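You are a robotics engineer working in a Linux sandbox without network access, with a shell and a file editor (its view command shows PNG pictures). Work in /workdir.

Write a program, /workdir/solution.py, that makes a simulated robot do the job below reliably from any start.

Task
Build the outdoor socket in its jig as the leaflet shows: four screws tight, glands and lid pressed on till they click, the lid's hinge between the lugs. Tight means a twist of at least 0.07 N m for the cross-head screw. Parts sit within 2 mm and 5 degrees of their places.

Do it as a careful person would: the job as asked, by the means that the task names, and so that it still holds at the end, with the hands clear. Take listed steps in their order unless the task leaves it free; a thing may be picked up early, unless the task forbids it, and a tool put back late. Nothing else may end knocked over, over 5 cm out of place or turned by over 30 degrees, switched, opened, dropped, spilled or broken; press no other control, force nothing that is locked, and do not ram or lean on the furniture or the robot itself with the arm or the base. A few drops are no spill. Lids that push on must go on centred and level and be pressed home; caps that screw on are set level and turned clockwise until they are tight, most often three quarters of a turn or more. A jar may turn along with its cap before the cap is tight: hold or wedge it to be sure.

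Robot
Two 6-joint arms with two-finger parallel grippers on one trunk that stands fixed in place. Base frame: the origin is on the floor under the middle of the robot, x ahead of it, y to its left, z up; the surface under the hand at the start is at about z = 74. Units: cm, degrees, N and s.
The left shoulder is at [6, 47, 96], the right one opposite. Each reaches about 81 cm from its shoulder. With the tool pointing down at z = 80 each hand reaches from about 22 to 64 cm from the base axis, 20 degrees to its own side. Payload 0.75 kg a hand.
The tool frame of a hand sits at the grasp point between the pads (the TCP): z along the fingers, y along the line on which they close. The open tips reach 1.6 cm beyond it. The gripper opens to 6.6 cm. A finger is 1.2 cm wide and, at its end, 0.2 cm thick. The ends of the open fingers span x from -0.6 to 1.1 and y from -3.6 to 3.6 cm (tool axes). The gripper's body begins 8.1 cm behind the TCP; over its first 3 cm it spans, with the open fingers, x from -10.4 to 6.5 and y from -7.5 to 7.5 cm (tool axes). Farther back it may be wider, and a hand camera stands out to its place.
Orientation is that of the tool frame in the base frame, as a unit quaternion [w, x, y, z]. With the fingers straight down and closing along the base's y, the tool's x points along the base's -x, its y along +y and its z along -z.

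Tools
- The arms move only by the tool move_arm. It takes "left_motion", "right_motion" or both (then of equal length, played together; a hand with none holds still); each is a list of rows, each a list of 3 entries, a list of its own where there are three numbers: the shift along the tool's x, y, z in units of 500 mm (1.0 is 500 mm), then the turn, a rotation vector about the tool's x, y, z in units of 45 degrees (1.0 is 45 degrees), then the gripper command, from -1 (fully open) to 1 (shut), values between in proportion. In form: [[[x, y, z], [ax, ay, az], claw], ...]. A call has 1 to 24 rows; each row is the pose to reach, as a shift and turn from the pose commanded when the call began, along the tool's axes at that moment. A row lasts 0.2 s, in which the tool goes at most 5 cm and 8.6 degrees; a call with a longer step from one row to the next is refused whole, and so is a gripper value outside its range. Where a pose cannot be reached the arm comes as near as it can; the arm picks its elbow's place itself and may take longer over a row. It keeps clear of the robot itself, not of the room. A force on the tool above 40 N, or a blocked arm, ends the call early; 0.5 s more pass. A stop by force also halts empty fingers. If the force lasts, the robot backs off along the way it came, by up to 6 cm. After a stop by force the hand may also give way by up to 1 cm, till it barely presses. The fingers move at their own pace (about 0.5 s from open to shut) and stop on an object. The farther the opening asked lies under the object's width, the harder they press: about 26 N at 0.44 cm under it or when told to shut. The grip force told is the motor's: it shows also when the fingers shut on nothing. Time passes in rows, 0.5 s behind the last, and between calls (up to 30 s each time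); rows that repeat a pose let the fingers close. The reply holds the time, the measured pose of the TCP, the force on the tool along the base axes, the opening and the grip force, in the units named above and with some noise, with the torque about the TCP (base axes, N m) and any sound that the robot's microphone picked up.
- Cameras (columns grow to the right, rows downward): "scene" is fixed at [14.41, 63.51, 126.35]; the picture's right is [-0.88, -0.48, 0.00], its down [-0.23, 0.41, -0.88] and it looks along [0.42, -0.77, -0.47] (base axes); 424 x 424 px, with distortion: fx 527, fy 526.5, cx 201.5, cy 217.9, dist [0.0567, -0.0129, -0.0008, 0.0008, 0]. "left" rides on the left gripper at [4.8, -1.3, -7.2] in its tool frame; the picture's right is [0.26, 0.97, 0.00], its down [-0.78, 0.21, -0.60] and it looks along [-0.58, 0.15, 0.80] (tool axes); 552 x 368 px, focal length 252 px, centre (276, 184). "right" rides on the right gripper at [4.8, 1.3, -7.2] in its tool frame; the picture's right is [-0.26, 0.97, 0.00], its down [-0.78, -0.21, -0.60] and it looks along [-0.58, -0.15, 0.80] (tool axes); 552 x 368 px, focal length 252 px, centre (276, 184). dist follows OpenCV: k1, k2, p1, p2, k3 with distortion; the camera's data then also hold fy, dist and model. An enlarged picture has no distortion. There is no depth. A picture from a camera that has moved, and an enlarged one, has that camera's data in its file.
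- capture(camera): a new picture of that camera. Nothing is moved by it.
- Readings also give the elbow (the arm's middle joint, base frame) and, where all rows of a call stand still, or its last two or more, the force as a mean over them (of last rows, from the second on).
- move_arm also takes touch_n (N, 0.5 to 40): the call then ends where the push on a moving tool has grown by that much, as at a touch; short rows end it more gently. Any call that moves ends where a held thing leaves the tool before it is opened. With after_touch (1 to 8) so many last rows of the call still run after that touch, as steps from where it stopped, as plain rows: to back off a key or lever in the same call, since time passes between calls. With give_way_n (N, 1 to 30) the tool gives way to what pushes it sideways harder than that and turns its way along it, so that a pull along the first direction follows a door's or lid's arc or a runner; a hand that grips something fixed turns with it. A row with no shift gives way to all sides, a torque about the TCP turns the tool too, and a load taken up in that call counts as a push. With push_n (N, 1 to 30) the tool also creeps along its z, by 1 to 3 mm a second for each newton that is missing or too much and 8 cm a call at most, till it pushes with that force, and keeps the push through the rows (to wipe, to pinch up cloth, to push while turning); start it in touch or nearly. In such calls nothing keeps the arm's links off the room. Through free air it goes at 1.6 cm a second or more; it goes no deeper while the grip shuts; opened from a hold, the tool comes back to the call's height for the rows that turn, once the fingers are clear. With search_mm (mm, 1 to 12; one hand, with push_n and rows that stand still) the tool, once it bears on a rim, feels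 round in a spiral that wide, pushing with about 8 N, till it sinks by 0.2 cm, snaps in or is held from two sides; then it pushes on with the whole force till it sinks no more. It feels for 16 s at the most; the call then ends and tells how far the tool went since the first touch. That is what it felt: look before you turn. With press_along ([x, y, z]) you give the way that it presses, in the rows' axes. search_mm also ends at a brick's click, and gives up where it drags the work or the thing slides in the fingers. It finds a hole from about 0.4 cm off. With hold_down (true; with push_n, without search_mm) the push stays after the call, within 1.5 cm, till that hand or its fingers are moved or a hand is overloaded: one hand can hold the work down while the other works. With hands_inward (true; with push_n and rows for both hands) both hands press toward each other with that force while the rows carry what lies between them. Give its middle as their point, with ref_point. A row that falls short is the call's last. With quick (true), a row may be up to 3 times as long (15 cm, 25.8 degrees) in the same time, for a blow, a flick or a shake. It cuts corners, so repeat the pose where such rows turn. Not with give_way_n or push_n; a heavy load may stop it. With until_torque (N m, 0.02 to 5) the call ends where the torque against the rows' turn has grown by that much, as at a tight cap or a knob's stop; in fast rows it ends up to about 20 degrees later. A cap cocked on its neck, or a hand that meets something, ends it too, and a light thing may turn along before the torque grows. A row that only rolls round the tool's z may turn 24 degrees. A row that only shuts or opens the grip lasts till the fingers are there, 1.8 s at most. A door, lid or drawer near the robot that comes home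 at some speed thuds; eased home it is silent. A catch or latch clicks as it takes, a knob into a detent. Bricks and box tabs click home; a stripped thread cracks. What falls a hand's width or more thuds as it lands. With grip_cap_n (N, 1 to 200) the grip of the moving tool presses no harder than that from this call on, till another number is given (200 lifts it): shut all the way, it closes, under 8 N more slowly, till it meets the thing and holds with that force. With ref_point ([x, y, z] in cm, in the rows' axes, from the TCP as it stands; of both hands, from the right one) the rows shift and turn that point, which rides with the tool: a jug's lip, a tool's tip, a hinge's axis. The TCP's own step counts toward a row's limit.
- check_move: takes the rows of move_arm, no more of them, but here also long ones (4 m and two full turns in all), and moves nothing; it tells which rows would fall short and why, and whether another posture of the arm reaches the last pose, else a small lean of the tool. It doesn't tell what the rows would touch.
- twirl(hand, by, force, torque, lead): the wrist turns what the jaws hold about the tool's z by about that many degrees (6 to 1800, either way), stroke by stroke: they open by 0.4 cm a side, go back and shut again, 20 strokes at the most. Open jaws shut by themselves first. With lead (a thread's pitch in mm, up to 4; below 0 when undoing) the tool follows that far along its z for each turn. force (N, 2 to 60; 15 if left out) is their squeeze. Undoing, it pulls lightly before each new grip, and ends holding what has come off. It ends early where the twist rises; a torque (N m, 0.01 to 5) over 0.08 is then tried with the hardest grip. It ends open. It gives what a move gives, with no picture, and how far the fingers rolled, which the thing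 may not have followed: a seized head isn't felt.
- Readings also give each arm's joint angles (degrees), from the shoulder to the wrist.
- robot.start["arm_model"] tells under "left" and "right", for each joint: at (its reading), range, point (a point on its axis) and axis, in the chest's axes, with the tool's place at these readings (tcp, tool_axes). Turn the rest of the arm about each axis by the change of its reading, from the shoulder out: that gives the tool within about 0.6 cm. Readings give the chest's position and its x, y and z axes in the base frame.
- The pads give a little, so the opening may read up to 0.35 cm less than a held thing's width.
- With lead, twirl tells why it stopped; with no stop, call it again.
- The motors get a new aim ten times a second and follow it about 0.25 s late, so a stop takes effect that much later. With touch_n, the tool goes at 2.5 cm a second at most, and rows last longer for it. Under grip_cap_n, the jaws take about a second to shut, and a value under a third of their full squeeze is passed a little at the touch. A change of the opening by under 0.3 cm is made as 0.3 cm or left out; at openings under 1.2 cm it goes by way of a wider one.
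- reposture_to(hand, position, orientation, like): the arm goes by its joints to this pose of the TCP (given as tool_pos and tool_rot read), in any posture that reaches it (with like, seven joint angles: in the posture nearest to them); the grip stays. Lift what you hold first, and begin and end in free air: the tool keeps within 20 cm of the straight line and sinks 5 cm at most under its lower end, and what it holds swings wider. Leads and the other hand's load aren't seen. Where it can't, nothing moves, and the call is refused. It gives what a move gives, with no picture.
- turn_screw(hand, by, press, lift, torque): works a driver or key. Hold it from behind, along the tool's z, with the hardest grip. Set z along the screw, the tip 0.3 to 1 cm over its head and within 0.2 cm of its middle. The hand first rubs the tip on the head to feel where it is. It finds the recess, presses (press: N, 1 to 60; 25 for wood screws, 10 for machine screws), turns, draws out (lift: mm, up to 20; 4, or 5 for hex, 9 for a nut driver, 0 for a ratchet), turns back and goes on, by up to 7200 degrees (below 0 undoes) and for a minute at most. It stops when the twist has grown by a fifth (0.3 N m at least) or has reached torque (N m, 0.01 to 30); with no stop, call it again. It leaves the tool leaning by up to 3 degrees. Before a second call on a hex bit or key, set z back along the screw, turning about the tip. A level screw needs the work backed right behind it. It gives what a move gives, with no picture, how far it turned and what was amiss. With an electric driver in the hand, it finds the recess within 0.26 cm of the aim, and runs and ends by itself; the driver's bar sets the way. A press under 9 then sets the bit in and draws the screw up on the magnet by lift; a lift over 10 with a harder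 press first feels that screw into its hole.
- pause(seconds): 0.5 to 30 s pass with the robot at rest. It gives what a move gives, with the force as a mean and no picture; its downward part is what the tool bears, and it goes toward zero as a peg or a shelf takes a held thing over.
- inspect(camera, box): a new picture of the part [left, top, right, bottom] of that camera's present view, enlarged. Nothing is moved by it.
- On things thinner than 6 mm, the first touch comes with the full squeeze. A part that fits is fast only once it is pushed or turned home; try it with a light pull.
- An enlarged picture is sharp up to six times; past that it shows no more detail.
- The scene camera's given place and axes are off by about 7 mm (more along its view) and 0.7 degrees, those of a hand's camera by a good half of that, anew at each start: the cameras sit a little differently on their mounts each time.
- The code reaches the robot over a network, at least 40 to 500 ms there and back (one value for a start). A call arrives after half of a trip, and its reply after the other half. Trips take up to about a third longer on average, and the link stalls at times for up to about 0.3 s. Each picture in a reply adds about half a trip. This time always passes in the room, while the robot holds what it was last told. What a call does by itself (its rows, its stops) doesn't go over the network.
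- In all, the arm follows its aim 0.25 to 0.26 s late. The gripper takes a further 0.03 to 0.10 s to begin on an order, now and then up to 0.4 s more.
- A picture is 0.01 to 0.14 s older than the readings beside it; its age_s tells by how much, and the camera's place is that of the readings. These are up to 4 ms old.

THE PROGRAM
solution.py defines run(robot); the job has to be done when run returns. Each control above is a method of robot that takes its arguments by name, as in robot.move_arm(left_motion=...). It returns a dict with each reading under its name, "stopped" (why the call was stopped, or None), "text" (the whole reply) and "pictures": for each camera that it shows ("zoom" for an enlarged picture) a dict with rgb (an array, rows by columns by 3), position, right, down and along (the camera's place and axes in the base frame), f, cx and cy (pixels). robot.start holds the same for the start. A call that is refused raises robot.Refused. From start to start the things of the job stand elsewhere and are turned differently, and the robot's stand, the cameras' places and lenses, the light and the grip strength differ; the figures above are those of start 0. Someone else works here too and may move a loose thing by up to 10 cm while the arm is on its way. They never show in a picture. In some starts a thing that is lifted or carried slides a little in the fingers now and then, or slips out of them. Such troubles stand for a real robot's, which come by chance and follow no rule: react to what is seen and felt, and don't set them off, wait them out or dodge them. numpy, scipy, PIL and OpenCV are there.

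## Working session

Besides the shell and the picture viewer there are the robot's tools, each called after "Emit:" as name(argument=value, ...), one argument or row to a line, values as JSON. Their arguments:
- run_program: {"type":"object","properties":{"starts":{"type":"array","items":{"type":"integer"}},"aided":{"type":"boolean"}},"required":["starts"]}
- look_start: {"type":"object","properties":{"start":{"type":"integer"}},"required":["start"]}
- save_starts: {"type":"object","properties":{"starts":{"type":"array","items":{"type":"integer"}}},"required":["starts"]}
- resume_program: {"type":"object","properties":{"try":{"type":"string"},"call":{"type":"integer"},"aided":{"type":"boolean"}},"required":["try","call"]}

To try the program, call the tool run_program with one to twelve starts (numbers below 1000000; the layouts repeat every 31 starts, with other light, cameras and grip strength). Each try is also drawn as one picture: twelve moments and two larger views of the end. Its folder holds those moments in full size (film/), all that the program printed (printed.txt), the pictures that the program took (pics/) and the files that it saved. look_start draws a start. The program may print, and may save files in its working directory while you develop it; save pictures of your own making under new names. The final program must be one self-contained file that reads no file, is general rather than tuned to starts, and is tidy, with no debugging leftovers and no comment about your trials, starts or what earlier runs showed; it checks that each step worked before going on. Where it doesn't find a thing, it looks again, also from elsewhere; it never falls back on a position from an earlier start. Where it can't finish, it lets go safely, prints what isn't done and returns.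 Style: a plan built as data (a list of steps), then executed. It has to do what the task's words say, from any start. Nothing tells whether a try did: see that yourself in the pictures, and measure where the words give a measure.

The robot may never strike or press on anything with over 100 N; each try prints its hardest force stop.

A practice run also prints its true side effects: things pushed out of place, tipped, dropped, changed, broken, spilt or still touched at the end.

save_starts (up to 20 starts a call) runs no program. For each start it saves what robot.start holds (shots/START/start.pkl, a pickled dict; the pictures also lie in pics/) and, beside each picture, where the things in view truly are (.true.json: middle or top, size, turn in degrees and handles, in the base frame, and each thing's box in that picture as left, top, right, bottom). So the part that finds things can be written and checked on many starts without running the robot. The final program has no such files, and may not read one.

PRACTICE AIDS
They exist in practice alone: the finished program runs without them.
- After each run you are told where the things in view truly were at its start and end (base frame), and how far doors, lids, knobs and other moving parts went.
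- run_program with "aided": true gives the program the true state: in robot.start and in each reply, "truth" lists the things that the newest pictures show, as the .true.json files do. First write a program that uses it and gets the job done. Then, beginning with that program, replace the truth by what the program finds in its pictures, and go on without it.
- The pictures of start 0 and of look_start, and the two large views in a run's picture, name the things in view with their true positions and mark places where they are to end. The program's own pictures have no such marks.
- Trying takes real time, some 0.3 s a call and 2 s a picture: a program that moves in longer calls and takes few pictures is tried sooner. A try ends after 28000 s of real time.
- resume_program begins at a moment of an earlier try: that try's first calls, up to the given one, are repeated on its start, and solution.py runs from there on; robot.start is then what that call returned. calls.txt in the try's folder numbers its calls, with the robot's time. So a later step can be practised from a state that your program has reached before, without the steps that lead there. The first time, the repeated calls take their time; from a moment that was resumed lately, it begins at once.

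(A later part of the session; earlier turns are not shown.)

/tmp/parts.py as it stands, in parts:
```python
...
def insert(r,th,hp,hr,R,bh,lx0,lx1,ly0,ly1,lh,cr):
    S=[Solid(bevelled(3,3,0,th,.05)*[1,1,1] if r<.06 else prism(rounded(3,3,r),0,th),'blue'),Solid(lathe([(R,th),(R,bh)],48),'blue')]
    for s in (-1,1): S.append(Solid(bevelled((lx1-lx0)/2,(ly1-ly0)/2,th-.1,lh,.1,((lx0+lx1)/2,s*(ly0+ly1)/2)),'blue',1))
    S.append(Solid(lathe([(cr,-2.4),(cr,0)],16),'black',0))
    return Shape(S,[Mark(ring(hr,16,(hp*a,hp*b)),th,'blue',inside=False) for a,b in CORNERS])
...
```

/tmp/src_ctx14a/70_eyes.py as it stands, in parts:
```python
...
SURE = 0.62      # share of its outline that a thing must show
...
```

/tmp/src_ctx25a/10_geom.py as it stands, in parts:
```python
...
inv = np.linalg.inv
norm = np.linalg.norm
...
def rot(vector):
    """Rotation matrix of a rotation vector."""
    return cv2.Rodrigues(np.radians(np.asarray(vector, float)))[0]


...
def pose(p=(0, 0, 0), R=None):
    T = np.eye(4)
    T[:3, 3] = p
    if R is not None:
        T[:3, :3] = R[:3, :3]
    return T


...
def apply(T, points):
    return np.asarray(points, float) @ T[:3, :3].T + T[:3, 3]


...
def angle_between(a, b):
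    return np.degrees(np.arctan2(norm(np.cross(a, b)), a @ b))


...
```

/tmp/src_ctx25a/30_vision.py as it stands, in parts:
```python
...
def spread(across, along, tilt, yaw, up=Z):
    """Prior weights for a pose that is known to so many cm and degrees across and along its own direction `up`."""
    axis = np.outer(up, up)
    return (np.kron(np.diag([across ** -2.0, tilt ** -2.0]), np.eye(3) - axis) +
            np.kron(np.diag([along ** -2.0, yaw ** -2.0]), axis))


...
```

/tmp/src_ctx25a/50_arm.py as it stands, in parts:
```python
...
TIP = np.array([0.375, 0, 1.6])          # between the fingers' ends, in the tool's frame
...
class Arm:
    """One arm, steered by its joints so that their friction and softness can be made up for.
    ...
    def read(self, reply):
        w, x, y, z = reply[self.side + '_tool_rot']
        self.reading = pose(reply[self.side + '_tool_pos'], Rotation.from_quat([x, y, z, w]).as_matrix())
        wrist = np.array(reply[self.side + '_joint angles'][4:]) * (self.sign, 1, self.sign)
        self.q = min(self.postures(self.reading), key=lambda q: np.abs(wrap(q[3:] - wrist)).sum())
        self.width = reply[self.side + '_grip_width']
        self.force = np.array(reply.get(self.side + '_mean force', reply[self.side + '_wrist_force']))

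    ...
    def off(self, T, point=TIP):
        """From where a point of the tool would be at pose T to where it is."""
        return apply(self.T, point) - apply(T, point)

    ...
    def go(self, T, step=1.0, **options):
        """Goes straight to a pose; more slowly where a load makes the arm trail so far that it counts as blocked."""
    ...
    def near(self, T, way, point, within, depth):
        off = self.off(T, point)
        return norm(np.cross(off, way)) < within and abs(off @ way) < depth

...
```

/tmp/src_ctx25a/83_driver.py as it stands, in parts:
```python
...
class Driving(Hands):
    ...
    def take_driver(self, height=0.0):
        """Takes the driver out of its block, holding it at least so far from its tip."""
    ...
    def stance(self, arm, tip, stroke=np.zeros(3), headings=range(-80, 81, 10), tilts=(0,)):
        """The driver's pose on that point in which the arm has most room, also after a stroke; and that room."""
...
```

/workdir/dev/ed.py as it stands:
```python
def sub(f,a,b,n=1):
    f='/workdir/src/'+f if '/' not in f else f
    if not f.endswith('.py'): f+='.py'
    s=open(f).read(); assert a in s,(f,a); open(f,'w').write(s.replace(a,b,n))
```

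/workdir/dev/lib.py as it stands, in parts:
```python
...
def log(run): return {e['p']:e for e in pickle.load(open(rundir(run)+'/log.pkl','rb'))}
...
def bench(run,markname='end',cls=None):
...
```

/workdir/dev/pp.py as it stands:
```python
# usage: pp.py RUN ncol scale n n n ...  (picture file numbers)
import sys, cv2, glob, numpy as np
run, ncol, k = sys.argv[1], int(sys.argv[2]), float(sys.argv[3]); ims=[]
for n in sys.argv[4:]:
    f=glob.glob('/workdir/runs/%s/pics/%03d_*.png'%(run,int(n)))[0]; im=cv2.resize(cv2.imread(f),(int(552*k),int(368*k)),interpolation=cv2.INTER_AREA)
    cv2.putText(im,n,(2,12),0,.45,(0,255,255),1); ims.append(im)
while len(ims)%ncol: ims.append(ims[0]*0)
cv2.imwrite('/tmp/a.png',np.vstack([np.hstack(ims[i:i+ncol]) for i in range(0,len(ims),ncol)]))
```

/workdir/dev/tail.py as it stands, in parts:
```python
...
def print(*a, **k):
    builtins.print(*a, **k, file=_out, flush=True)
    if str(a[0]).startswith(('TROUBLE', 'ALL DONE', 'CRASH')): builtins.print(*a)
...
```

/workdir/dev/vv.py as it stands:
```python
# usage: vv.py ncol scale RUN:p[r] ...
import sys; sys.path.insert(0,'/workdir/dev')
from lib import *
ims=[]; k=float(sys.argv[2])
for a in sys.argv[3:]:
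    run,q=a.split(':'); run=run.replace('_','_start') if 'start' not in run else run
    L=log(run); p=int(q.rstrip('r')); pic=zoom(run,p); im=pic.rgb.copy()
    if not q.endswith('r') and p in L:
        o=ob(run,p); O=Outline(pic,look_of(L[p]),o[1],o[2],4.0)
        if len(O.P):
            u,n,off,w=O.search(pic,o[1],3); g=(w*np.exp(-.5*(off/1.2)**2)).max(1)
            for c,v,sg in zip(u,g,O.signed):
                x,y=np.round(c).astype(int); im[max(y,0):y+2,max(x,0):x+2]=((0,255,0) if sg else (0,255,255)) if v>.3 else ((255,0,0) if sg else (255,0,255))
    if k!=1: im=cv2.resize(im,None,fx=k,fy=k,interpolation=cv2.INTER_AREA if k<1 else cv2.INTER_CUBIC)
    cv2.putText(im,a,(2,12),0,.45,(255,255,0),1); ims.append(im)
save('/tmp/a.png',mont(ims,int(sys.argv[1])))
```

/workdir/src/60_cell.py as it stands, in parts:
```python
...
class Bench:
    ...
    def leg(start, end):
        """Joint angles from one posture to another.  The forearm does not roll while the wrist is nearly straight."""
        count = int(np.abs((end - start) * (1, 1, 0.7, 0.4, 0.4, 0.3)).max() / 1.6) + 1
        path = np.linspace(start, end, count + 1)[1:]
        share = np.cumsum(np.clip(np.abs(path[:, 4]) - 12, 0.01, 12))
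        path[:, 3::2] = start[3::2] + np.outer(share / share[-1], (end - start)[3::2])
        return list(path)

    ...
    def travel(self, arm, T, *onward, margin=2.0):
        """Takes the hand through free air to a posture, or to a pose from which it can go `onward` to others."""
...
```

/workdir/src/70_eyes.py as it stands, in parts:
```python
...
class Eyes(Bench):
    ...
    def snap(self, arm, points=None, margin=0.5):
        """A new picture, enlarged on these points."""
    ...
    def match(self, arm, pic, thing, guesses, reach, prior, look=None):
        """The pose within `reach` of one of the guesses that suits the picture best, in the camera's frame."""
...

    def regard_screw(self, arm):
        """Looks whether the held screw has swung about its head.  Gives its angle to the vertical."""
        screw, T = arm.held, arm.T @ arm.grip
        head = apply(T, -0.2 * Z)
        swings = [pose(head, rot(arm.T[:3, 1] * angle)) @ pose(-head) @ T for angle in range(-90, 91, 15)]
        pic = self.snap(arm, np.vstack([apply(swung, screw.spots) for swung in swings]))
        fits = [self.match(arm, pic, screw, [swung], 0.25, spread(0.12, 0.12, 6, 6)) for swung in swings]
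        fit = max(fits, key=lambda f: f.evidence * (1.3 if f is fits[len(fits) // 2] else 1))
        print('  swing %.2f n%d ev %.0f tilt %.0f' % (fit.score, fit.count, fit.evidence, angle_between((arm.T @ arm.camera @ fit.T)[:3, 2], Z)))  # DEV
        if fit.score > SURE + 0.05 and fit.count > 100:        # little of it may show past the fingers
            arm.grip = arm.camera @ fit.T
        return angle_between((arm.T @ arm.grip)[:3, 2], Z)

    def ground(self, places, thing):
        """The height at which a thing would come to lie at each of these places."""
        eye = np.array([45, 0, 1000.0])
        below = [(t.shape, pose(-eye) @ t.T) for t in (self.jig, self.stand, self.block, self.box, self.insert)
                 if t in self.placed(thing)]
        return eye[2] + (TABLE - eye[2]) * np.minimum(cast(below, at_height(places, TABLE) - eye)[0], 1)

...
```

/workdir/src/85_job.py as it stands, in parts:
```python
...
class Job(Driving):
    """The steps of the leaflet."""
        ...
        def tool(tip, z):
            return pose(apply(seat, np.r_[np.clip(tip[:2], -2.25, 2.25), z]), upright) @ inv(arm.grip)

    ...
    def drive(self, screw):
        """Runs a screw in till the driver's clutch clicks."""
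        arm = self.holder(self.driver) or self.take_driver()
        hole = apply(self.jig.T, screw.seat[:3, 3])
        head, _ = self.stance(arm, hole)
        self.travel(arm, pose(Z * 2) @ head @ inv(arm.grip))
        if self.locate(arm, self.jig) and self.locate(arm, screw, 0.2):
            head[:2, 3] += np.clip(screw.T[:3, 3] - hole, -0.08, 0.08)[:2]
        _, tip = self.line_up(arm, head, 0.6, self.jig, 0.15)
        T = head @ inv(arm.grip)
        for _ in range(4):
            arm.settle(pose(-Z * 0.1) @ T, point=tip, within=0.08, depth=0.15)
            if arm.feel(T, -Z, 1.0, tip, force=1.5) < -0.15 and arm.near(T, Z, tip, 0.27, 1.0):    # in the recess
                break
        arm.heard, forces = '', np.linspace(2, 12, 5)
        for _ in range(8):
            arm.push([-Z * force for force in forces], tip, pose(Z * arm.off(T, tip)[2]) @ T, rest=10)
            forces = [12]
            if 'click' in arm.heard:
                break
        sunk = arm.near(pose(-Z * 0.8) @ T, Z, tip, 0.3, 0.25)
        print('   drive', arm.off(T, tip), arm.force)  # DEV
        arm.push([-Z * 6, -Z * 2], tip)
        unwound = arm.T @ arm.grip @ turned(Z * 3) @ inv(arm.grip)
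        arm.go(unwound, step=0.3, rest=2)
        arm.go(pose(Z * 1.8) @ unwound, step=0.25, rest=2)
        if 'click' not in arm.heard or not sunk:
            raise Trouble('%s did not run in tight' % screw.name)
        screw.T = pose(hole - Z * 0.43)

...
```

```bash
cd /workdir; export OMP_NUM_THREADS=1 OPENBLAS_NUM_THREADS=1
cat > /tmp/edit.py <<'EOF'
import sys; sys.path.insert(0,'dev')
from ed import sub
s=open('src/70_eyes.py').read()
i=s.index('    def regard_screw'); j=s.index('    def ground')
s=s[:i]+'''    def regard_swing(self, arm):
        """Looks whether the held screw or driver has swung between the fingers.  Gives its angle to the vertical."""
        thing, T = arm.held, arm.T @ arm.grip
        if thing is self.driver:
            pivot, angles, reach = arm.T[:3, 3], range(-32, 33, 4), 0.8
        else:
            pivot, angles, reach = apply(T, -0.2 * Z), range(-90, 91, 15), 0.25
        swings = [pose(pivot, rot(arm.T[:3, 1] * angle)) @ pose(-pivot) @ T for angle in angles]
        pic = self.snap(arm, np.vstack([apply(swung, thing.focus) for swung in swings]))
        fits = [self.match(arm, pic, thing, [swung], reach, spread(reach / 2, reach / 2, 6, 6)) for swung in swings]
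        fit = max(fits, key=lambda f: f.evidence * (1.3 if f is fits[len(fits) // 2] else 1))
        print('  swing %.2f n%d ev %.0f tilt %.0f' % (fit.score, fit.count, fit.evidence, angle_between((arm.T @ arm.camera @ fit.T)[:3, 2], Z)))  # DEV
        if fit.score > SURE + 0.05 and fit.count > 100:        # little of it may show past the fingers
            arm.grip = arm.camera @ fit.T
        return angle_between((arm.T @ arm.grip)[:3, 2], Z)

'''+s[j:]
open('src/70_eyes.py','w').write(s)
sub('85_job','regard_screw','regard_swing',9)
sub('85_job','''            if 'click' in arm.heard:
                break
        sunk''','''            if 'click' in arm.heard or not arm.near(pose(-Z * 0.4) @ T, Z, tip, 0.5, 0.7):      # or it has slid off
                break
        sunk''')
sub('85_job','''        if 'click' not in arm.heard or not sunk:
''','''        if 'click' not in arm.heard or not sunk:
            self.regard_swing(arm)
''')
EOF
python3 /tmp/edit.py; grep -n "regard_s" src/*.py; python3 - <<'EOF'
import glob,re,numpy as np
# how far the tip is off after each push in normal drives is not logged; show the last offsets only
EOF
cat > dev/eB.py <<'EOF'
def experiment(b):
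    def tries(f,*a):
        for k in range(4):
            try: f(*a); print('ALL DONE', f.__name__, k, b.robot.n); return
            except Trouble as e: print('TROUBLE', e, '| grip lean', round(angle_between(arm.grip[:3,2], g0[:3,2]),1))
    arm = b.take_driver(); g0 = arm.grip.copy()
    _push = Arm.push
    def push(self, forces, point=TIP, T=None, rest=3):
        r = _push(self, forces, point, T, rest)
        if T is not None: print('   pushed', self.off(T, point), self.force)
        return r
    Arm.push = push
    _line = Job.line_up
    for screw, shift in ((b.screws[2], (-0.42, 0, 0)), (b.screws[3], (-0.5, -0.3, 0))):
        def once(self, arm, head, *a, **k):
            Job.line_up = _line
            head[:3, 3] += shift
            return _line(self, arm, head, *a, **k)
        Job.line_up = once
        print('STEP', screw.name); tries(b.drive, screw)
    # force a swing: the bit against the far side of the insert's collar
    for screw, far, sign in ((b.screws[0], 4.5, 1), (b.screws[1], 6.0, -1)):
        print('STEP swing', far * sign)
        spot = apply(b.jig.T, (-3.9 * sign - 0.0, 2.9, 4.6)) - X * 0.8 * sign
        head, _ = b.stance(arm, spot, headings=range(-10, 11, 10))
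        T = head @ inv(arm.grip)
        b.travel(arm, pose(Z * 4) @ T); arm.go(T, rest=2)
        arm.go(pose(X * sign * (far + 0.6)) @ T, step=0.3, rest=2, learn=0); print('force', arm.force)
        arm.go(pose(X * sign * (far - 0.6)) @ T, step=0.3, rest=2, learn=0)
        arm.go(pose(X * sign * (far - 0.6) + Z * 5) @ T, step=0.5, rest=2)
        print('ALL DONE swung', round(b.regard_swing(arm), 1), round(angle_between(arm.grip[:3,2], g0[:3,2]),1))
        tries(b.drive, screw)
    tries(b.stow_driver)
EOF
python3 dev/mk.py dev/eB.py 086_start332 s13
```

```text
src/70_eyes.py:163:    def regard_swing(self, arm):
src/85_job.py:355:        return max(self.regard_swing(arm), angle_between(arm.grip[:3, 2], grip.T[2, :3])) < 30 and self.regard(arm)
src/85_job.py:374:            if sunk and self.regard_swing(arm) < 50:
src/85_job.py:407:            self.regard_swing(arm)
/workdir/runs/086_start332/at_s13.pkl call 676
```

Emit:
resume_program(
  try="086_start332",
  call=676,
  aided=true,
)

```text
start 332: the program ran to its end; ended at 1535 s after 229 calls; force stops 0; side effects: none; picture: runs/090_start332/film.png
truly, at the start (base frame, cm): large socket box middle [34.4, 4.1, 76.5], turned 102.0 degrees; terminal strip middle [56.1, 9.0, 74.7], turned -132.0 degrees; large gasket middle [53.9, 27.9, 75.4], turned -68.0 degrees; large socket insert middle [30.8, 19.7, 76.2], turned -6.0 degrees; large cable gland middle [48.4, -23.5, 75.5], turned 96.0 degrees; large cable gland middle [49.1, -30.7, 75.5], turned 96.0 degrees; cross-head screw middle [44.0, -22.2, 75.2], turned 96.0 degrees; cross-head screw middle [44.4, -25.7, 75.2], turned 96.0 degrees; cross-head screw middle [44.8, -29.3, 75.2], turned 96.0 degrees; large socket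 lid middle [47.2, 10.1, 74.6], turned 146.0 degrees; electric cross screwdriver middle [60.4, -20.2, 89.9], turned -99.0 degrees; screw stand middle [46.8, -27.4, 74.6], turned -84.0 degrees; way bar (green end pushed in: it drives in; red: o middle [59.9, -20.1, 84.8], slid to 0.5 (shut -0.5, open 0.5); cross screwdriver middle [59.1, -28.5, 84.1], turned -99.0 degrees; electric cross screwdriver shaft middle [60.4, -20.2, 79.5], turned to -0.0 degrees (shut 0.0, open 360.0); tool block middle [59.8, -24.4, 77.5], turned -99.0 degrees
truly, at the end (base frame, cm): large socket box middle [50.4, -5.0, 77.9], turned 90.0 degrees; large gasket middle [50.4, -5.1, 80.5], turned -90.0 degrees; large socket insert middle [50.5, -5.1, 79.9], turned -90.0 degrees; large cable gland middle [50.4, -1.8, 77.3], turned 180.0 degrees; large cable gland middle [50.4, -8.3, 77.3], turned 0.0 degrees; cross-head screw middle [52.6, -7.3, 80.4], turned 95.0 degrees; cross-head screw middle [48.0, -7.3, 81.3], turned -150.0 degrees; large socket lid middle [47.2, 10.1, 74.6], turned 146.0 degrees; electric cross screwdriver middle [60.5, -20.2, 89.9], turned -99.0 degrees; way bar (green end pushed in: it drives in; red: o middle [60.0, -20.1, 84.9], slid to 0.5 (shut -0.5, open 0.5); cross screwdriver middle [59.1, -28.5, 84.1], turned -99.0 degrees; electric cross screwdriver shaft middle [60.5, -20.2, 79.5], turned to -29161.2 degrees (shut 0.0, open 360.0); tool block middle [59.7, -24.4, 77.5], turned -99.0 degrees; screw stand middle [46.8, -27.5, 74.6], turned -84.0 degrees; spring clip middle [45.4, 43.4, 77.7], turned -90.0 degrees; outdoor socket leaflet middle [78.4, 7.3, 87.3], turned -83.0 degrees
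truly, parts that move: way bar (green end pushed in: it drives in; red: o slides from -5 (shut) to 5 (open) mm: 5 at the start, 5 to 5 on the way, 5 at the end; electric cross screwdriver shaft turns from 0 (shut) to 360 (open) degrees: -0 at the start, -29161.7 to -0 on the way, -29161.2 at the end
ALL DONE drive 0 710
TROUBLE screw 4 did not run in tight | grip lean 3.2
TROUBLE screw 4 did not run in tight | grip lean 2.0
TROUBLE screw 4 did not run in tight | grip lean 3.1
TROUBLE screw 4 did not run in tight | grip lean 4.0
ALL DONE swung 4.0 7.1
ALL DONE drive 0 844
ALL DONE swung 16.7 23.4
ALL DONE drive 0 871
ALL DONE stow_driver 0 905
```

```bash
cd /workdir; awk '/^STEP screw 4/{p=1} /^STEP swing/{p=0} p' runs/090_start332/dev.txt | grep  "STEP\|feel\|settle\|pushed\|drive \[\|TROUB\|click\|sees screw\|swing" | cut -c1-120 | head -120
```

```text
STEP screw 4
  [714 p12] r sees screw 4 0.32 n100 reach 0.4 d [-0.29  0.2  -0.09] [-0.  0. -0.]
[718] settle (array([-0.05, -0.01,  0.07]), array([ 0.27,  0.07, -0.04]))
[723] settle (array([ 0.04, -0.05,  0.03]), array([0.02, 0.03, 0.04]))
   feel left -0.27 short -0.22 [ 0.02 -0.05 -0.22] [ 0.2  0.  -0.1]
   feel left -0.47 short -0.51 [ 0.01 -0.09 -0.51] [-0.2 -0.5 -0.1]
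   feel left -0.67 short -0.63 [ 0.03 -0.07 -0.63] [ 0.4 -0.3  0.1]
   feel left -0.87 short -0.83 [ 0.03 -0.11 -0.83] [ 0.  -0.5  0.5]
   feel left -1.07 short -0.83 [ 0.12 -0.13 -0.83] [-0.4 -1.   1.7]
   pushed [ 0.04 -0.08 -0.03] [-0.29 -0.44 10.8 ]
   pushed [ 0.03 -0.08  0.02] [-0.11 -0.15 11.08]
   pushed [ 0.03 -0.07  0.  ] [-0.12 -0.33 10.72]
   pushed [ 0.03 -0.06  0.  ] [-0.15 -0.29 10.77]
   pushed [ 0.03 -0.05  0.  ] [-0.09 -0.11 10.8 ]
   pushed [ 0.03 -0.05  0.  ] [-0.35 -0.26 10.72]
   pushed [ 0.03 -0.04  0.  ] [-0.33 -0.15 10.8 ]
   pushed [ 0.03 -0.04  0.  ] [ 0.02 -0.13 10.82]
   drive [ 0.03 -0.04 -0.84] [ 0.02 -0.13 10.82]
  swing 0.86 n331 ev 169 tilt 0
TROUBLE screw 4 did not run in tight | grip lean 3.2
  [744 p19] r sees screw 4 0.29 n96 reach 0.4 d [-0.23  0.1  -0.08] [ 0. -0.  0.]
[747] settle (array([ 0.08, -0.03,  0.12]), array([-0.1 , -0.  , -0.26]))
[752] settle (array([-0.03,  0.01,  0.03]), array([-0.01,  0.01, -0.03]))
   feel left -0.27 short -0.21 [-0.01  0.03 -0.21] [0.1 0.1 0.2]
   feel left -0.47 short -0.26 [ 0.02 -0.01 -0.26] [-1.4 -0.9  1.8]
   pushed [-0.18  0.42 -0.01] [ 0.39  1.07 10.24]
   pushed [-0.19  0.45  0.  ] [ 0.47  1.64 10.04]
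   pushed [-0.2   0.49 -0.  ] [ 0.58  2.03 10.07]
   drive [-0.2   0.49 -0.27] [ 0.58  2.03 10.07]
  swing 0.85 n317 ev 161 tilt 2
TROUBLE screw 4 did not run in tight | grip lean 2.0
  [765 p26] r sees screw 4 0.36 n94 reach 0.4 d [-0.03  0.09 -0.01] [0. 0. 0.]
[770] settle (array([0.07, 0.02, 0.11]), array([-0.03,  0.14,  0.07]))
[777] settle (array([-0.  , -0.08,  0.11]), array([0.29, 0.05, 0.15]))
   feel left -0.19 short -0.14 [-0.04 -0.   -0.14] [0.3 0.3 0.6]
   feel left -0.39 short -0.47 [-0.07 -0.09 -0.47] [-0.2 -0.1  0.2]
   feel left -0.59 short -0.52 [-0.02 -0.03 -0.52] [-0.5 -0.4  1. ]
   feel left -0.79 short -0.54 [ 0.03 -0.01 -0.54] [-1.3 -0.6  2.7]
   pushed [-0.36 -0.09 -0.97] [0.99 0.56 5.63]
   drive [-0.36 -0.09 -1.51] [0.99 0.56 5.63]
  swing 0.86 n314 ev 161 tilt 1
TROUBLE screw 4 did not run in tight | grip lean 3.1
  [790 p33] r sees screw 4 0.20 n84 reach 0.4 d [ 0.05 -0.15 -0.01] [-0.  -0.1  0. ]
[794] settle (array([-0.04,  0.04,  0.02]), array([-0.01,  0.08, -0.01]))
[801] settle (array([-0.07, -0.04,  0.07]), array([ 0.24, -0.01,  0.17]))
   feel left -0.23 short -0.31 [-0.09 -0.01 -0.31] [-0.3 -1.  -0.2]
   feel left -0.43 short -0.46 [ 0.03 -0.04 -0.46] [-0.2 -0.5 -0.2]
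   feel left -0.63 short -0.67 [ 0.05 -0.03 -0.67] [-0.2 -0.7 -0.2]
   feel left -0.83 short -0.89 [ 0.06 -0.04 -0.89] [-0.3 -1.1 -0.5]
   feel left -1.03 short -1.04 [ 0.08  0.04 -1.04] [-0.8 -1.   0.4]
[807] settle (array([ 0.05,  0.11, -0.02]), array([-0.19,  0.08, -0.03]))
   feel left -0.32 short -0.33 [ 0.01 -0.12 -0.33] [-0.4 -0.   0.1]
   feel left -0.52 short -0.57 [ 0.08  0.02 -0.57] [-0.3 -0.2  0. ]
   feel left -0.72 short -0.75 [ 0.07  0.   -0.75] [-0.3 -0.2  0.3]
   feel left -0.92 short -0.87 [ 0.1   0.02 -0.87] [-0.2 -0.3  0.2]
   feel left -1.12 short -0.96 [ 0.12  0.01 -0.96] [-0.2  0.3  0.2]
   pushed [-0.04 -0.08 -0.4 ] [1.37 0.56 7.07]
   drive [-0.04 -0.08 -1.36] [1.37 0.56 7.07]
  swing 0.85 n310 ev 155 tilt 0
TROUBLE screw 4 did not run in tight | grip lean 4.0
```

```bash
cd /workdir; export OMP_NUM_THREADS=1 OPENBLAS_NUM_THREADS=1; python3 dev/vv.py 4 0.6 090_332:11r 090_332:12r 090_332:12 090_332:16r 090_332:19r 090_332:23r 090_332:26r 090_332:33r;  grep -h "sees screw [1-4] .*reach 0.4" runs/086_*/dev.txt | awk '{print $7}' | sort -n | awk '{a[NR]=$1} END{print NR, a[1],a[int(NR*.05)],a[int(NR*.25)],a[int(NR*.5)],a[NR]}'; awk '/^STEP 12/{p=1} /^STEP 13/{p=0} p' runs/086_start332/dev.txt | tail -22 | cut -c1-140; awk '/^STEP 14/{p=1} /^STEP 15/{p=0} p' runs/086_start332/dev.txt | grep "sees screw\|feel\|drive" | cut -c1-120
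```

```text
112 0.34 0.49 0.63 0.69 0.90
  [671 p175] r sees screw 4 0.40 n89 reach 0.2 d [-0.23 -0.01 -0.24] [-3.4  4.1 -6.5]
  [671 p175] r sees screw 4 0.43 n93 reach 0.2 d [-0.19 -0.04 -0.23] [ 0.3  2.9 -4.2]
  [671 p175] r sees screw 4 0.54 n80 reach 0.2 d [-0.12 -0.09  0.13] [-0.7  4.  -1.1]
  [671 p175] r sees screw 4 0.73 n120 reach 0.2 d [0.05 0.06 0.06] [ 2.4 -3.4 -2.2]
  [671 p175] r sees screw 4 0.73 n121 reach 0.2 d [0.03 0.04 0.02] [-5.4  2.2 -1.5]
  [671 p175] r sees screw 4 0.88 n118 reach 0.2 d [0.06 0.04 0.01] [-11.2  14.1   0.3]
  [671 p175] r sees screw 4 0.88 n117 reach 0.2 d [0.02 0.01 0.01] [-1.4  3.9 -0.7]
  [671 p175] r sees screw 4 0.89 n119 reach 0.2 d [-0.02 -0.03  0.03] [ 8.7 -6.  -1.3]
  [671 p175] r sees screw 4 0.71 n140 reach 0.2 d [-0.06 -0.06  0.11] [11.6 -7.3 -0.3]
  [671 p175] r sees screw 4 0.42 n99 reach 0.2 d [0.18 0.23 0.17] [ 4.9 -4.  -0.9]
  [671 p175] r sees screw 4 0.49 n143 reach 0.2 d [0.22 0.14 0.43] [-5.1 12.1 -8.5]
  [671 p175] r sees screw 4 0.32 n151 reach 0.2 d [-0.03  0.18  0.09] [ 4.8 -6.4  1.9]
  [671 p175] r sees screw 4 0.49 n130 reach 0.2 d [-0.06  0.05 -0.02] [-11.8  10.6  -7. ]
  swing 0.88 n117 ev 62 tilt 4
[672] jaws (1.3, 1.29)
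[674] jaws (6.6, 6.58)
  [675 p176] r sees jig 0.64 n1371 reach 0.3 d [-0.01  0.01 -0.02] [ 0.1 -0.1  0.2]
    chi 0.9 [ 0.01 -0.01  0.02 -0.1   0.1  -0.18] [0.01 0.01 0.02 0.14 0.12 0.11] [ 0.2 -0.3  0.4 -0.6  0.6  2.4  0.4  0.1 -0.1]
  [676 p177] r sees screw 4 0.79 n172 reach 0.2 d [-0.08 -0.07 -0.05] [-2.3  1.  -0.3]
  misfit screw 4 [ 0.01 -0.11 -0.05 -2.15 -1.22 -0.28]
CPU 6
MARK s13 call 676 clock 1130.2
STEP 14 drive screw 4 tight
  [717 p189] r sees screw 4 0.64 n96 reach 0.4 d [ 0.02  0.03 -0.04] [ 0.1 -0.1  0. ]
  [718 p190] r sees electric driver 0.91 n484 reach 0.2 d [-0.   -0.04  0.02] [-0.1 -0.  -0.1]
  [722 p192] r sees electric driver 0.90 n485 reach 0.2 d [ 0. -0.  0.] [-0.  0.  0.]
   feel left -0.18 short -0.08 [ 0.1  -0.06 -0.08] [ 0.5 -0.4  1.3]
   feel left -0.38 short -0.09 [ 0.11 -0.04 -0.09] [-0.9 -0.7  2.5]
   feel left -0.27 short -0.08 [ 0.04 -0.05 -0.08] [-1.5 -1.2  1.6]
   feel left -0.17 short 0.00 [ 0.14 -0.21  0.  ] [-0.1  0.1  1. ]
   feel left -0.37 short -0.02 [ 0.14 -0.17 -0.02] [-1.9 -1.2  3.4]
   feel left -0.27 short -0.07 [ 0.13 -0.09 -0.07] [-0.4  0.5  0.6]
   feel left -0.47 short -0.08 [ 0.15 -0.08 -0.08] [-1.8 -0.9  2.3]
   drive [ 0.03 -0.06 -0.58] [ 0.51 -0.55 11.71]
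```

View /tmp/a.png

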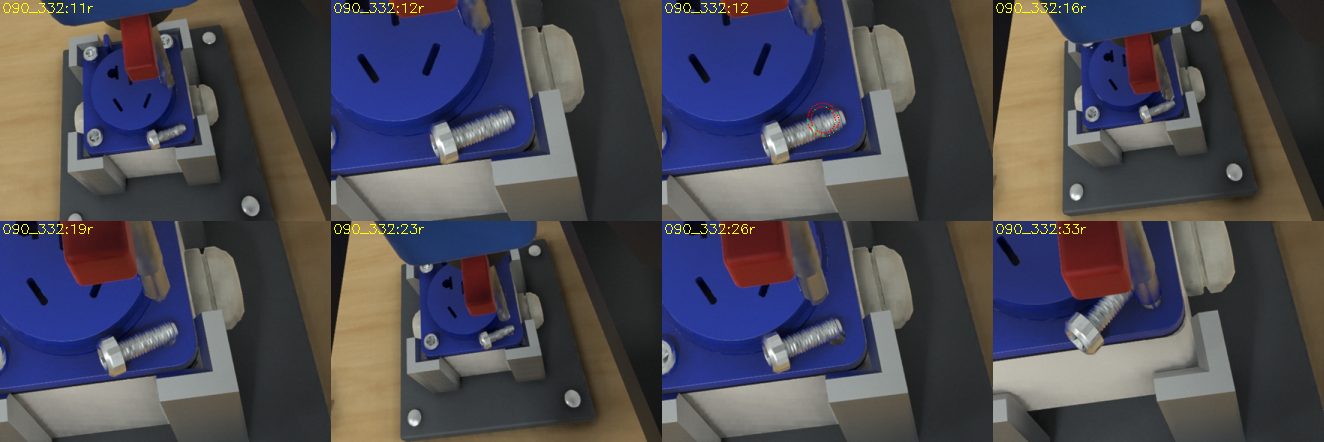

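```bash
cd /workdir; export OMP_NUM_THREADS=1 OPENBLAS_NUM_THREADS=1; python3 dev/vv.py 4 0.6 086_332:177r 090_332:1r 090_332:4r 090_332:5r 090_332:6r 090_332:7r 090_332:8r 090_332:10r;  awk '/^STEP screw 4/{p=0} NR==1{p=1} p' runs/090_start332/dev.txt | cut -c1-130 | grep -v chi
```

```text
[677] jaws (6.0, 5.96)
  [681 p1] r sees electric driver 0.85 n296 reach 1.4 d [ 0.36 -0.02 -0.03] [-0.1 -0.3  0.6]
  [683 p2] r sees electric driver 0.92 n262 reach 0.6 d [ 0.12 -0.01  0.04] [-0.1 -0.7 -0.2]
  [685 p3] r sees electric driver 0.92 n276 reach 0.6 d [ 0.08 -0.01 -0.  ] [ 0.  -0.3 -0.2]
[686] settle (array([-0.06,  0.  , -0.07]), array([ 0.24,  0.33, -0.06]))
[688] jaws (0, 4.17)
  [690 p4] r sees electric driver 0.84 n474 reach 0.6 d [ 0.23 -0.   -0.07] [ 0.1 -0.6 -0.1]
STEP screw 3
  [693 p5] r sees jig 0.79 n956 reach 0.4 d [-0.05 -0.02 -0.  ] [ 0.2  0.3 -0. ]
  [694 p6] r sees screw 3 0.65 n98 reach 0.4 d [ 0.01 -0.03 -0.04] [-0.  -0.1 -0. ]
  [695 p7] r sees electric driver 0.87 n483 reach 0.2 d [ 0.01 -0.01  0.  ] [-0.  -0.1 -0.1]
  [696 p8] r sees jig 0.78 n986 reach 0.3 d [-0.03 -0.03 -0.01] [0.1 0.1 0. ]
  line up [0.57 0.21 1.69] [-0.2 -1.2 -0.1]
[698] settle (array([ 0.02, -0.12,  0.09]), array([ 0.16, -0.31, -0.15]))
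  [699 p9] r sees electric driver 0.86 n480 reach 0.2 d [-0.01  0.02 -0.  ] [0.1 0.  0.1]
  [700 p10] r sees jig 0.76 n916 reach 0.2 d [0.05 0.04 0.02] [ 0.1 -0.1 -0.1]
  line up [ 0.05 -0.09  0.07] [ 0.1 -0.1  0. ]
   bearing 2 [-0.7  0.   0.5] [-0.05 -0.05 -0.12] [-0.06 -0.1   0.3  -0.07 -0.09  0.11]
[703] settle (array([-0.  , -0.07, -0.12]), array([0.06, 0.18, 0.13]))
   feel left -0.42 short -0.37 [ 0.02 -0.04 -0.37] [-0.7 -0.7  1.4]
   feel left -0.62 short -0.38 [-0.01 -0.04 -0.38] [-1.1 -1.5  3.2]
   pushed [-0.02  0.01 -0.35] [0.1  0.15 9.95]
  [707]  heard: click
   pushed [ 0.17  0.05 -0.18] [1.71 0.97 9.46]
   drive [ 0.17  0.05 -0.9 ] [1.71 0.97 9.46]
ALL DONE drive 0 710
```

View /tmp/a.png

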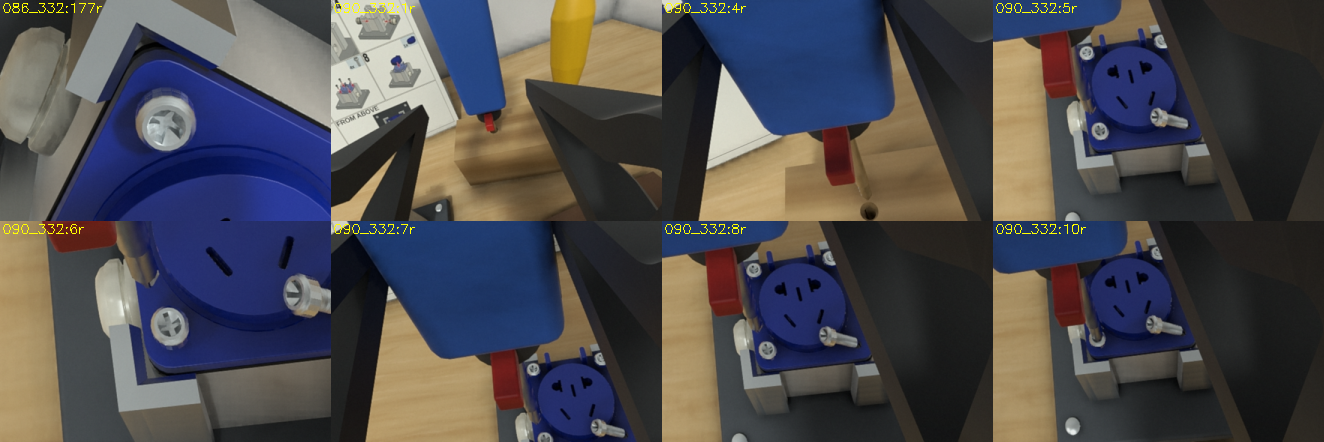

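```bash
cd /workdir; export OMP_NUM_THREADS=1 OPENBLAS_NUM_THREADS=1; cat dev/lib.py | head -40; cat > /tmp/t.py <<'EOF'
import sys; sys.path.insert(0,'/workdir/dev')
from lib import *
def story(run, base, p0, p1):
    b=bench(base,'s13'); L=log(run); arm=b.right
    a,c=L[p0],L[p1]; arm.errors=c['errors']; grip=a['camera']@a['T']
    path=b.leg(a['q'],c['q'])
    print(run,len(path),a['q'].round(0),c['q'].round(0))
    for q in path:
        t=(arm.tool(q)@grip)[:3,3]-b.jig.T[:3,3]-Z*6.4
        if norm(t[:2])<9: print('  ',t.round(1),end='')
    print()
story('090_start332','086_start332',4,5)
import glob
for r in sorted(glob.glob('/workdir/runs/086_*')):
    r=r.split('/')[-1]; L=log(r); ps=sorted(L); ds=[p for p in ps if L[p]['name']=='electric driver' and L[p]['score']>.7 and abs(L[p]['reach']-.6)<1e-6]
    p0=ds[-1]; story(r,r,p0,min(p for p in ps if p>p0))
EOF
python3 /tmp/t.py; sed -n 688,694p runs/090_start332/calls.txt
```

```text
import glob,sys
sys.path.insert(0,'/workdir/dev')
from u import save,mont,load,truth
import pickle,json,time
import os
for _f in sorted(glob.glob('/workdir/src/*.py')):
    if os.path.basename(_f)<os.environ.get('UPTO','89'): exec(compile(open(_f).read(),_f,'exec'))
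np.set_printoptions(suppress=True,linewidth=200,precision=3)
def picfile(run,i):
    f=glob.glob(f'/workdir/runs/{run:03d}_*/pics/{i:03d}_*.png')[0]
    d=json.load(open(f[:-3]+'json')); d['rgb']=cv2.imread(f)[...,::-1].copy(); return Picture(d)
def draw(pic,items,k=2,crop=True,gain=1.0):
    im=cv2.resize(np.clip(pic.rgb*float(gain),0,255).astype(np.uint8),None,fx=k,fy=k,interpolation=cv2.INTER_CUBIC); us=[]
    for i,(sh,T) in enumerate(items):
        o=Outline(pic,sh,T,[x for j,x in enumerate(items) if j!=i],3.0)
        if not len(o.P): continue
        u,n,off,w=o.search(pic,T,3); g=(w*np.exp(-.5*(off/1.)**2)).max(1)
        if i==0: us=u
        for p,q,sg in zip(u,g,o.signed):
            c=((0,255,0) if sg else (0,255,255)) if q>.3 else ((255,0,0) if sg else (255,0,255))
            x,y=np.round((p+.5)*k-.5).astype(int); im[max(y,0):y+2,max(x,0):x+2]=c
    if crop and len(us):
        a=np.maximum((us.min(0)-15)*k,0).astype(int); b=((us.max(0)+15)*k).astype(int); im=im[a[1]:b[1],a[0]:b[0]]
    return im
def tune(make,par,free,obs,iters=6,widths=(3,1.5,1),step=0.01,verbose=True,prior=None):
    "obs: list of [pic,T,others]; refines poses and the shape's parameters together"
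    for it in range(iters):
        wd=widths[min(it*len(widths)//iters,len(widths)-1)]
        sh=make(**par); H=np.eye(len(free))/0.3**2; b=np.zeros(len(free))
        shp=[make(**{**par,k:par[k]+step}) for k in free]; sc=[]
        from scipy.spatial import cKDTree
        for ob in obs:
            pic=ob[0]; f=refine(pic,sh,ob[1],ob[2],widths=(wd,),prior=prior); ob[1]=T=f.T; sc.append(f.score)
            o=Outline(pic,sh,T,ob[2],2.0); u,n,off,w=o.search(pic,T,int(2.5*wd+2))
            near=w*np.exp(-.5*(off/wd)**2); tot=near.sum(1); r=(near*off).sum(1)/np.maximum(tot,1e-9); W=tot/(tot+.25)
            J=o.slopes(pic,T,np.zeros(3)); K=[]
            for s2 in shp:
                o2=Outline(pic,s2,T,ob[2],2.0); u2,n2=o2.project(pic,T)
                dd,ii=cKDTree(np.c_[u2,n2*6]).query(np.c_[u,n*6])
                K.append(np.where(dd<2.5,np.sum((u2[ii]-u)*unit(n+n2[ii]),1)/step,0))
090_start332 15 [  42.  -48.   84. -107.   54.  -54.] [ 65. -42.  71. -94.  64. -65.]
   [ 5.5 -6.5  1.9]   [ 4.7 -5.3  2. ]   [ 3.8 -4.1  2. ]   [ 2.9 -3.   2.1]   [ 2.  -1.9  2.2]   [ 1.  -0.7  2.2]   [-0.   0.3  2.2]   [-1.1  1.4  2.3]   [-2.2  2.4  2.3]
086_start332 12 [  42.  -48.   84. -108.   54.  -53.] [ 61. -39.  64. -95.  60. -68.]
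   [ 6.6 -4.7  2. ]   [ 5.8 -3.3  2.1]   [ 5.  -1.8  2.1]   [ 4.1 -0.4  2.2]   [3.2 1.  2.2]   [2.2 2.4 2.3]
086_start333 17 [  37.  -56.   99. -145.   39.  -26.] [ 62. -37.  62. -98.  60. -65.]
   [ 7.8 -3.4  3.6]   [ 7.1 -2.5  3.5]   [ 6.3 -1.5  3.3]   [ 5.4 -0.6  3. ]   [4.4 0.3 2.7]   [3.3 1.2 2.4]   [2.1 2.1 2. ]
086_start334 14 [  39.  -55.   95. -120.   46.  -44.] [ 60. -38.  63. -94.  60. -68.]
   [ 6.7 -5.6  2.5]   [ 6.2 -4.2  2.5]   [ 5.5 -2.9  2.4]   [ 4.8 -1.7  2.3]   [ 4.  -0.4  2.2]   [3.1 0.9 2.1]   [2.2 2.1 1.9]
086_start335 18 [  33.  -53.   93. -133.   42.  -41.] [ 57. -32.  52. -98.  55. -74.]
   [ 6.5 -5.4  2.9]   [ 6.  -4.1  2.9]   [ 5.3 -2.8  2.8]   [ 4.6 -1.5  2.6]   [ 3.9 -0.3  2.5]   [3.  1.  2.3]   [2.1 2.3 2.1]
086_start336 18 [  31.  -57.  100. -138.   42.  -32.] [ 59. -38.  63. -93.  60. -70.]
   [ 7.6 -3.6  3.5]   [ 6.7 -2.5  3.3]   [ 5.8 -1.4  3.1]   [ 4.8 -0.2  2.8]   [3.7 0.8 2.5]   [2.5 1.9 2.2]
086_start337 15 [  40.  -53.   93. -126.   46.  -44.] [ 61. -36.  61. -98.  61. -70.]
   [ 6.9 -4.8  2.7]   [ 6.4 -3.6  2.7]   [ 5.7 -2.4  2.7]   [ 5.  -1.3  2.6]   [ 4.2 -0.1  2.5]   [3.3 1.  2.3]   [2.3 2.1 2.2]
086_start338 15 [  32.  -45.   80. -123.   41.  -44.] [ 55. -32.  51. -95.  56. -70.]
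   [ 7.3 -4.2  2.9]   [ 6.5 -2.9  2.9]   [ 5.6 -1.6  2.9]   [ 4.7 -0.3  2.9]   [3.7 1.  2.8]   [2.6 2.2 2.7]
086_start339 19 [  32.  -58.  103. -141.   43.  -26.] [ 61. -37.  63. -95.  60. -64.]
   [ 7.6 -3.6  3.4]   [ 6.7 -2.4  3.2]   [ 5.8 -1.2  3. ]   [ 4.8 -0.1  2.7]   [3.6 1.1 2.4]   [2.4 2.2 2.1]
086_start340 18 [  25.  -59.  104. -147.   43.  -19.] [  53.  -51.   88. -108.   57.  -46.]
   [ 7.7 -4.   2.9]   [ 7.1 -3.   2.8]   [ 6.5 -2.1  2.8]   [ 5.8 -1.1  2.7]   [ 5.1 -0.2  2.6]   [4.3 0.7 2.4]   [3.4 1.6 2.2]   [2.5 2.5 2.1]
086_start341 12 [  41.  -48.   84. -112.   52.  -50.] [ 60. -38.  62. -96.  61. -67.]
   [ 6.8 -4.7  2.2]   [ 6.1 -3.3  2.2]   [ 5.3 -1.9  2.2]   [ 4.4 -0.6  2.3]   [3.4 0.8 2.3]   [2.4 2.1 2.2]
086_start342 14 [  40.  -51.   89. -118.   49.  -46.] [ 61. -37.  61. -96.  61. -68.]
   [ 6.7 -4.   2.6]   [ 6.  -2.7  2.6]   [ 5.2 -1.4  2.6]   [ 4.3 -0.2  2.5]   [3.4 1.1 2.5]   [2.3 2.3 2.4]
086_start343 10 [ 45. -45.  72. -99.  58. -64.] [ 60. -40.  61. -94.  60. -72.]
   [ 7.4 -5.   1.8]   [ 6.5 -3.4  2. ]   [ 5.5 -1.9  2.1]   [ 4.5 -0.4  2.2]   [3.4 1.1 2.3]   [2.3 2.5 2.4]
688 1155.9 s move_arm
689 1160.6 s move_arm
690 1160.8 s inspect
691 1161.4 s check_move
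692 1164.7 s move_arm
693 1164.8 s inspect
694 1165.8 s inspect
```

```bash
cd /workdir; ls runs/090_start332/pics | head -8; ls runs/090_start332/film; sed -n 668,682p runs/090_start332/calls.txt | tr '\n' ';'; echo; sed -n 668,682p runs/086_start332/calls.txt | tr '\n' ';'; python3 - <<'EOF'
import cv2,glob,numpy as np
fs=sorted(glob.glob('/workdir/runs/090_start332/film/*.png'))
ims=[]
for f in fs[:4]:
    im=cv2.imread(f); h,w=im.shape[:2]; c=cv2.resize(im[int(h*.45):int(h*.75),int(w*.28):int(w*.58)],(340,340),interpolation=cv2.INTER_CUBIC); cv2.putText(c,f.split('/')[-1],(2,14),0,.5,(0,255,255),1); ims.append(c)
cv2.imwrite('/tmp/a.png',np.hstack(ims))
EOF
```

```text
738_zoom.json
738_zoom.png
743_zoom.json
743_zoom.png
746_zoom.json
746_zoom.png
748_zoom.json
748_zoom.png
00_794s.png
01_836s.png
02_881s.png
03_979s.png
04_1032s.png
05_1089s.png
06_1147s.png
07_1208s.png
08_1272s.png
09_1410s.png
10_1484s.png
11_1535s.png
668 1120.3 s move_arm;669 1121.7 s move_arm;670 1123.2 s move_arm;671 1123.3 s inspect;672 1126.2 s move_arm;673 1128.9 s move_arm;674 1130.7 s move_arm;675 1130.9 s inspect;676 1132.0 s inspect;677 1135.6 s move_arm;678 1135.9 s check_move;679 1140.4 s move_arm;680 1144.8 s move_arm;681 1145.0 s inspect;682 1147.3 s move_arm;
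668 1119.5 s move_arm;669 1121.0 s move_arm;670 1122.4 s move_arm;671 1122.6 s inspect;672 1125.5 s move_arm;673 1128.1 s move_arm;674 1130.2 s move_arm;675 1130.4 s inspect;676 1131.4 s inspect;677 1133.5 s move_arm;678 1133.8 s check_move;679 1138.3 s move_arm;680 1142.7 s move_arm;681 1142.9 s inspect;682 1145.2 s move_arm;
```

```bash
cd /workdir; python3 - <<'EOF'
import cv2,glob,numpy as np
fs=sorted(glob.glob('/workdir/runs/090_start332/film/*.png'))
ims=[]
for f in fs[5:8]:
    im=cv2.imread(f); h,w=im.shape[:2]; c=cv2.resize(im[int(h*.5):int(h*.68),int(w*.33):int(w*.51)],(380,380),interpolation=cv2.INTER_CUBIC); cv2.putText(c,f.split('/')[-1],(2,14),0,.5,(0,255,255),1); ims.append(c)
im=cv2.imread(sorted(glob.glob('/workdir/runs/090_start332/pics/*.png'))[0]); ims.append(cv2.resize(im[288:368,90:250],(380,380),interpolation=cv2.INTER_CUBIC))
cv2.imwrite('/tmp/a.png',np.hstack(ims))
EOF
```

```text
(no output)
```

View /tmp/a.png

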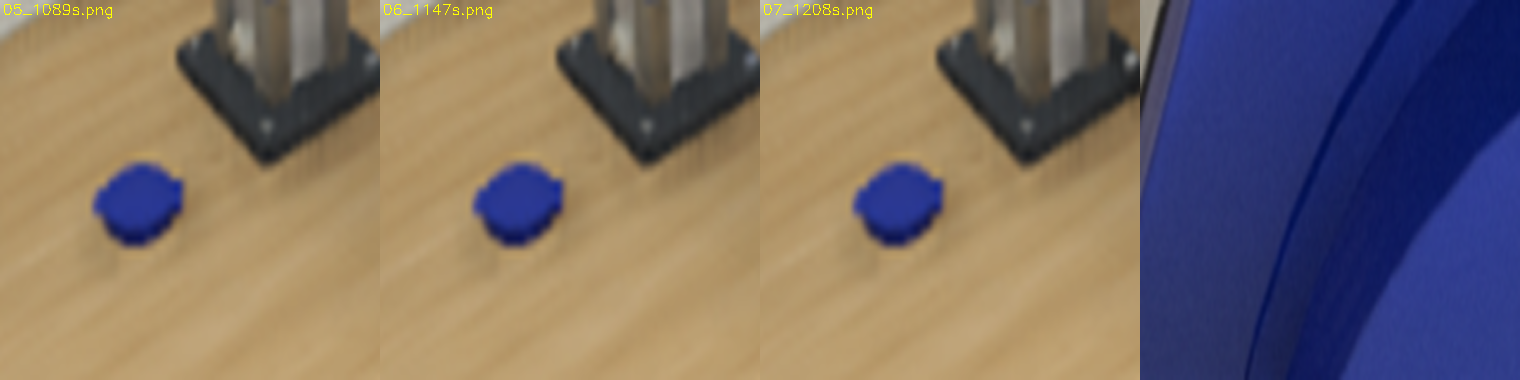

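```bash
cd /workdir; python3 dev/pp.py 090_start332 2 0.7 738 743
```

```text
(no output)
```

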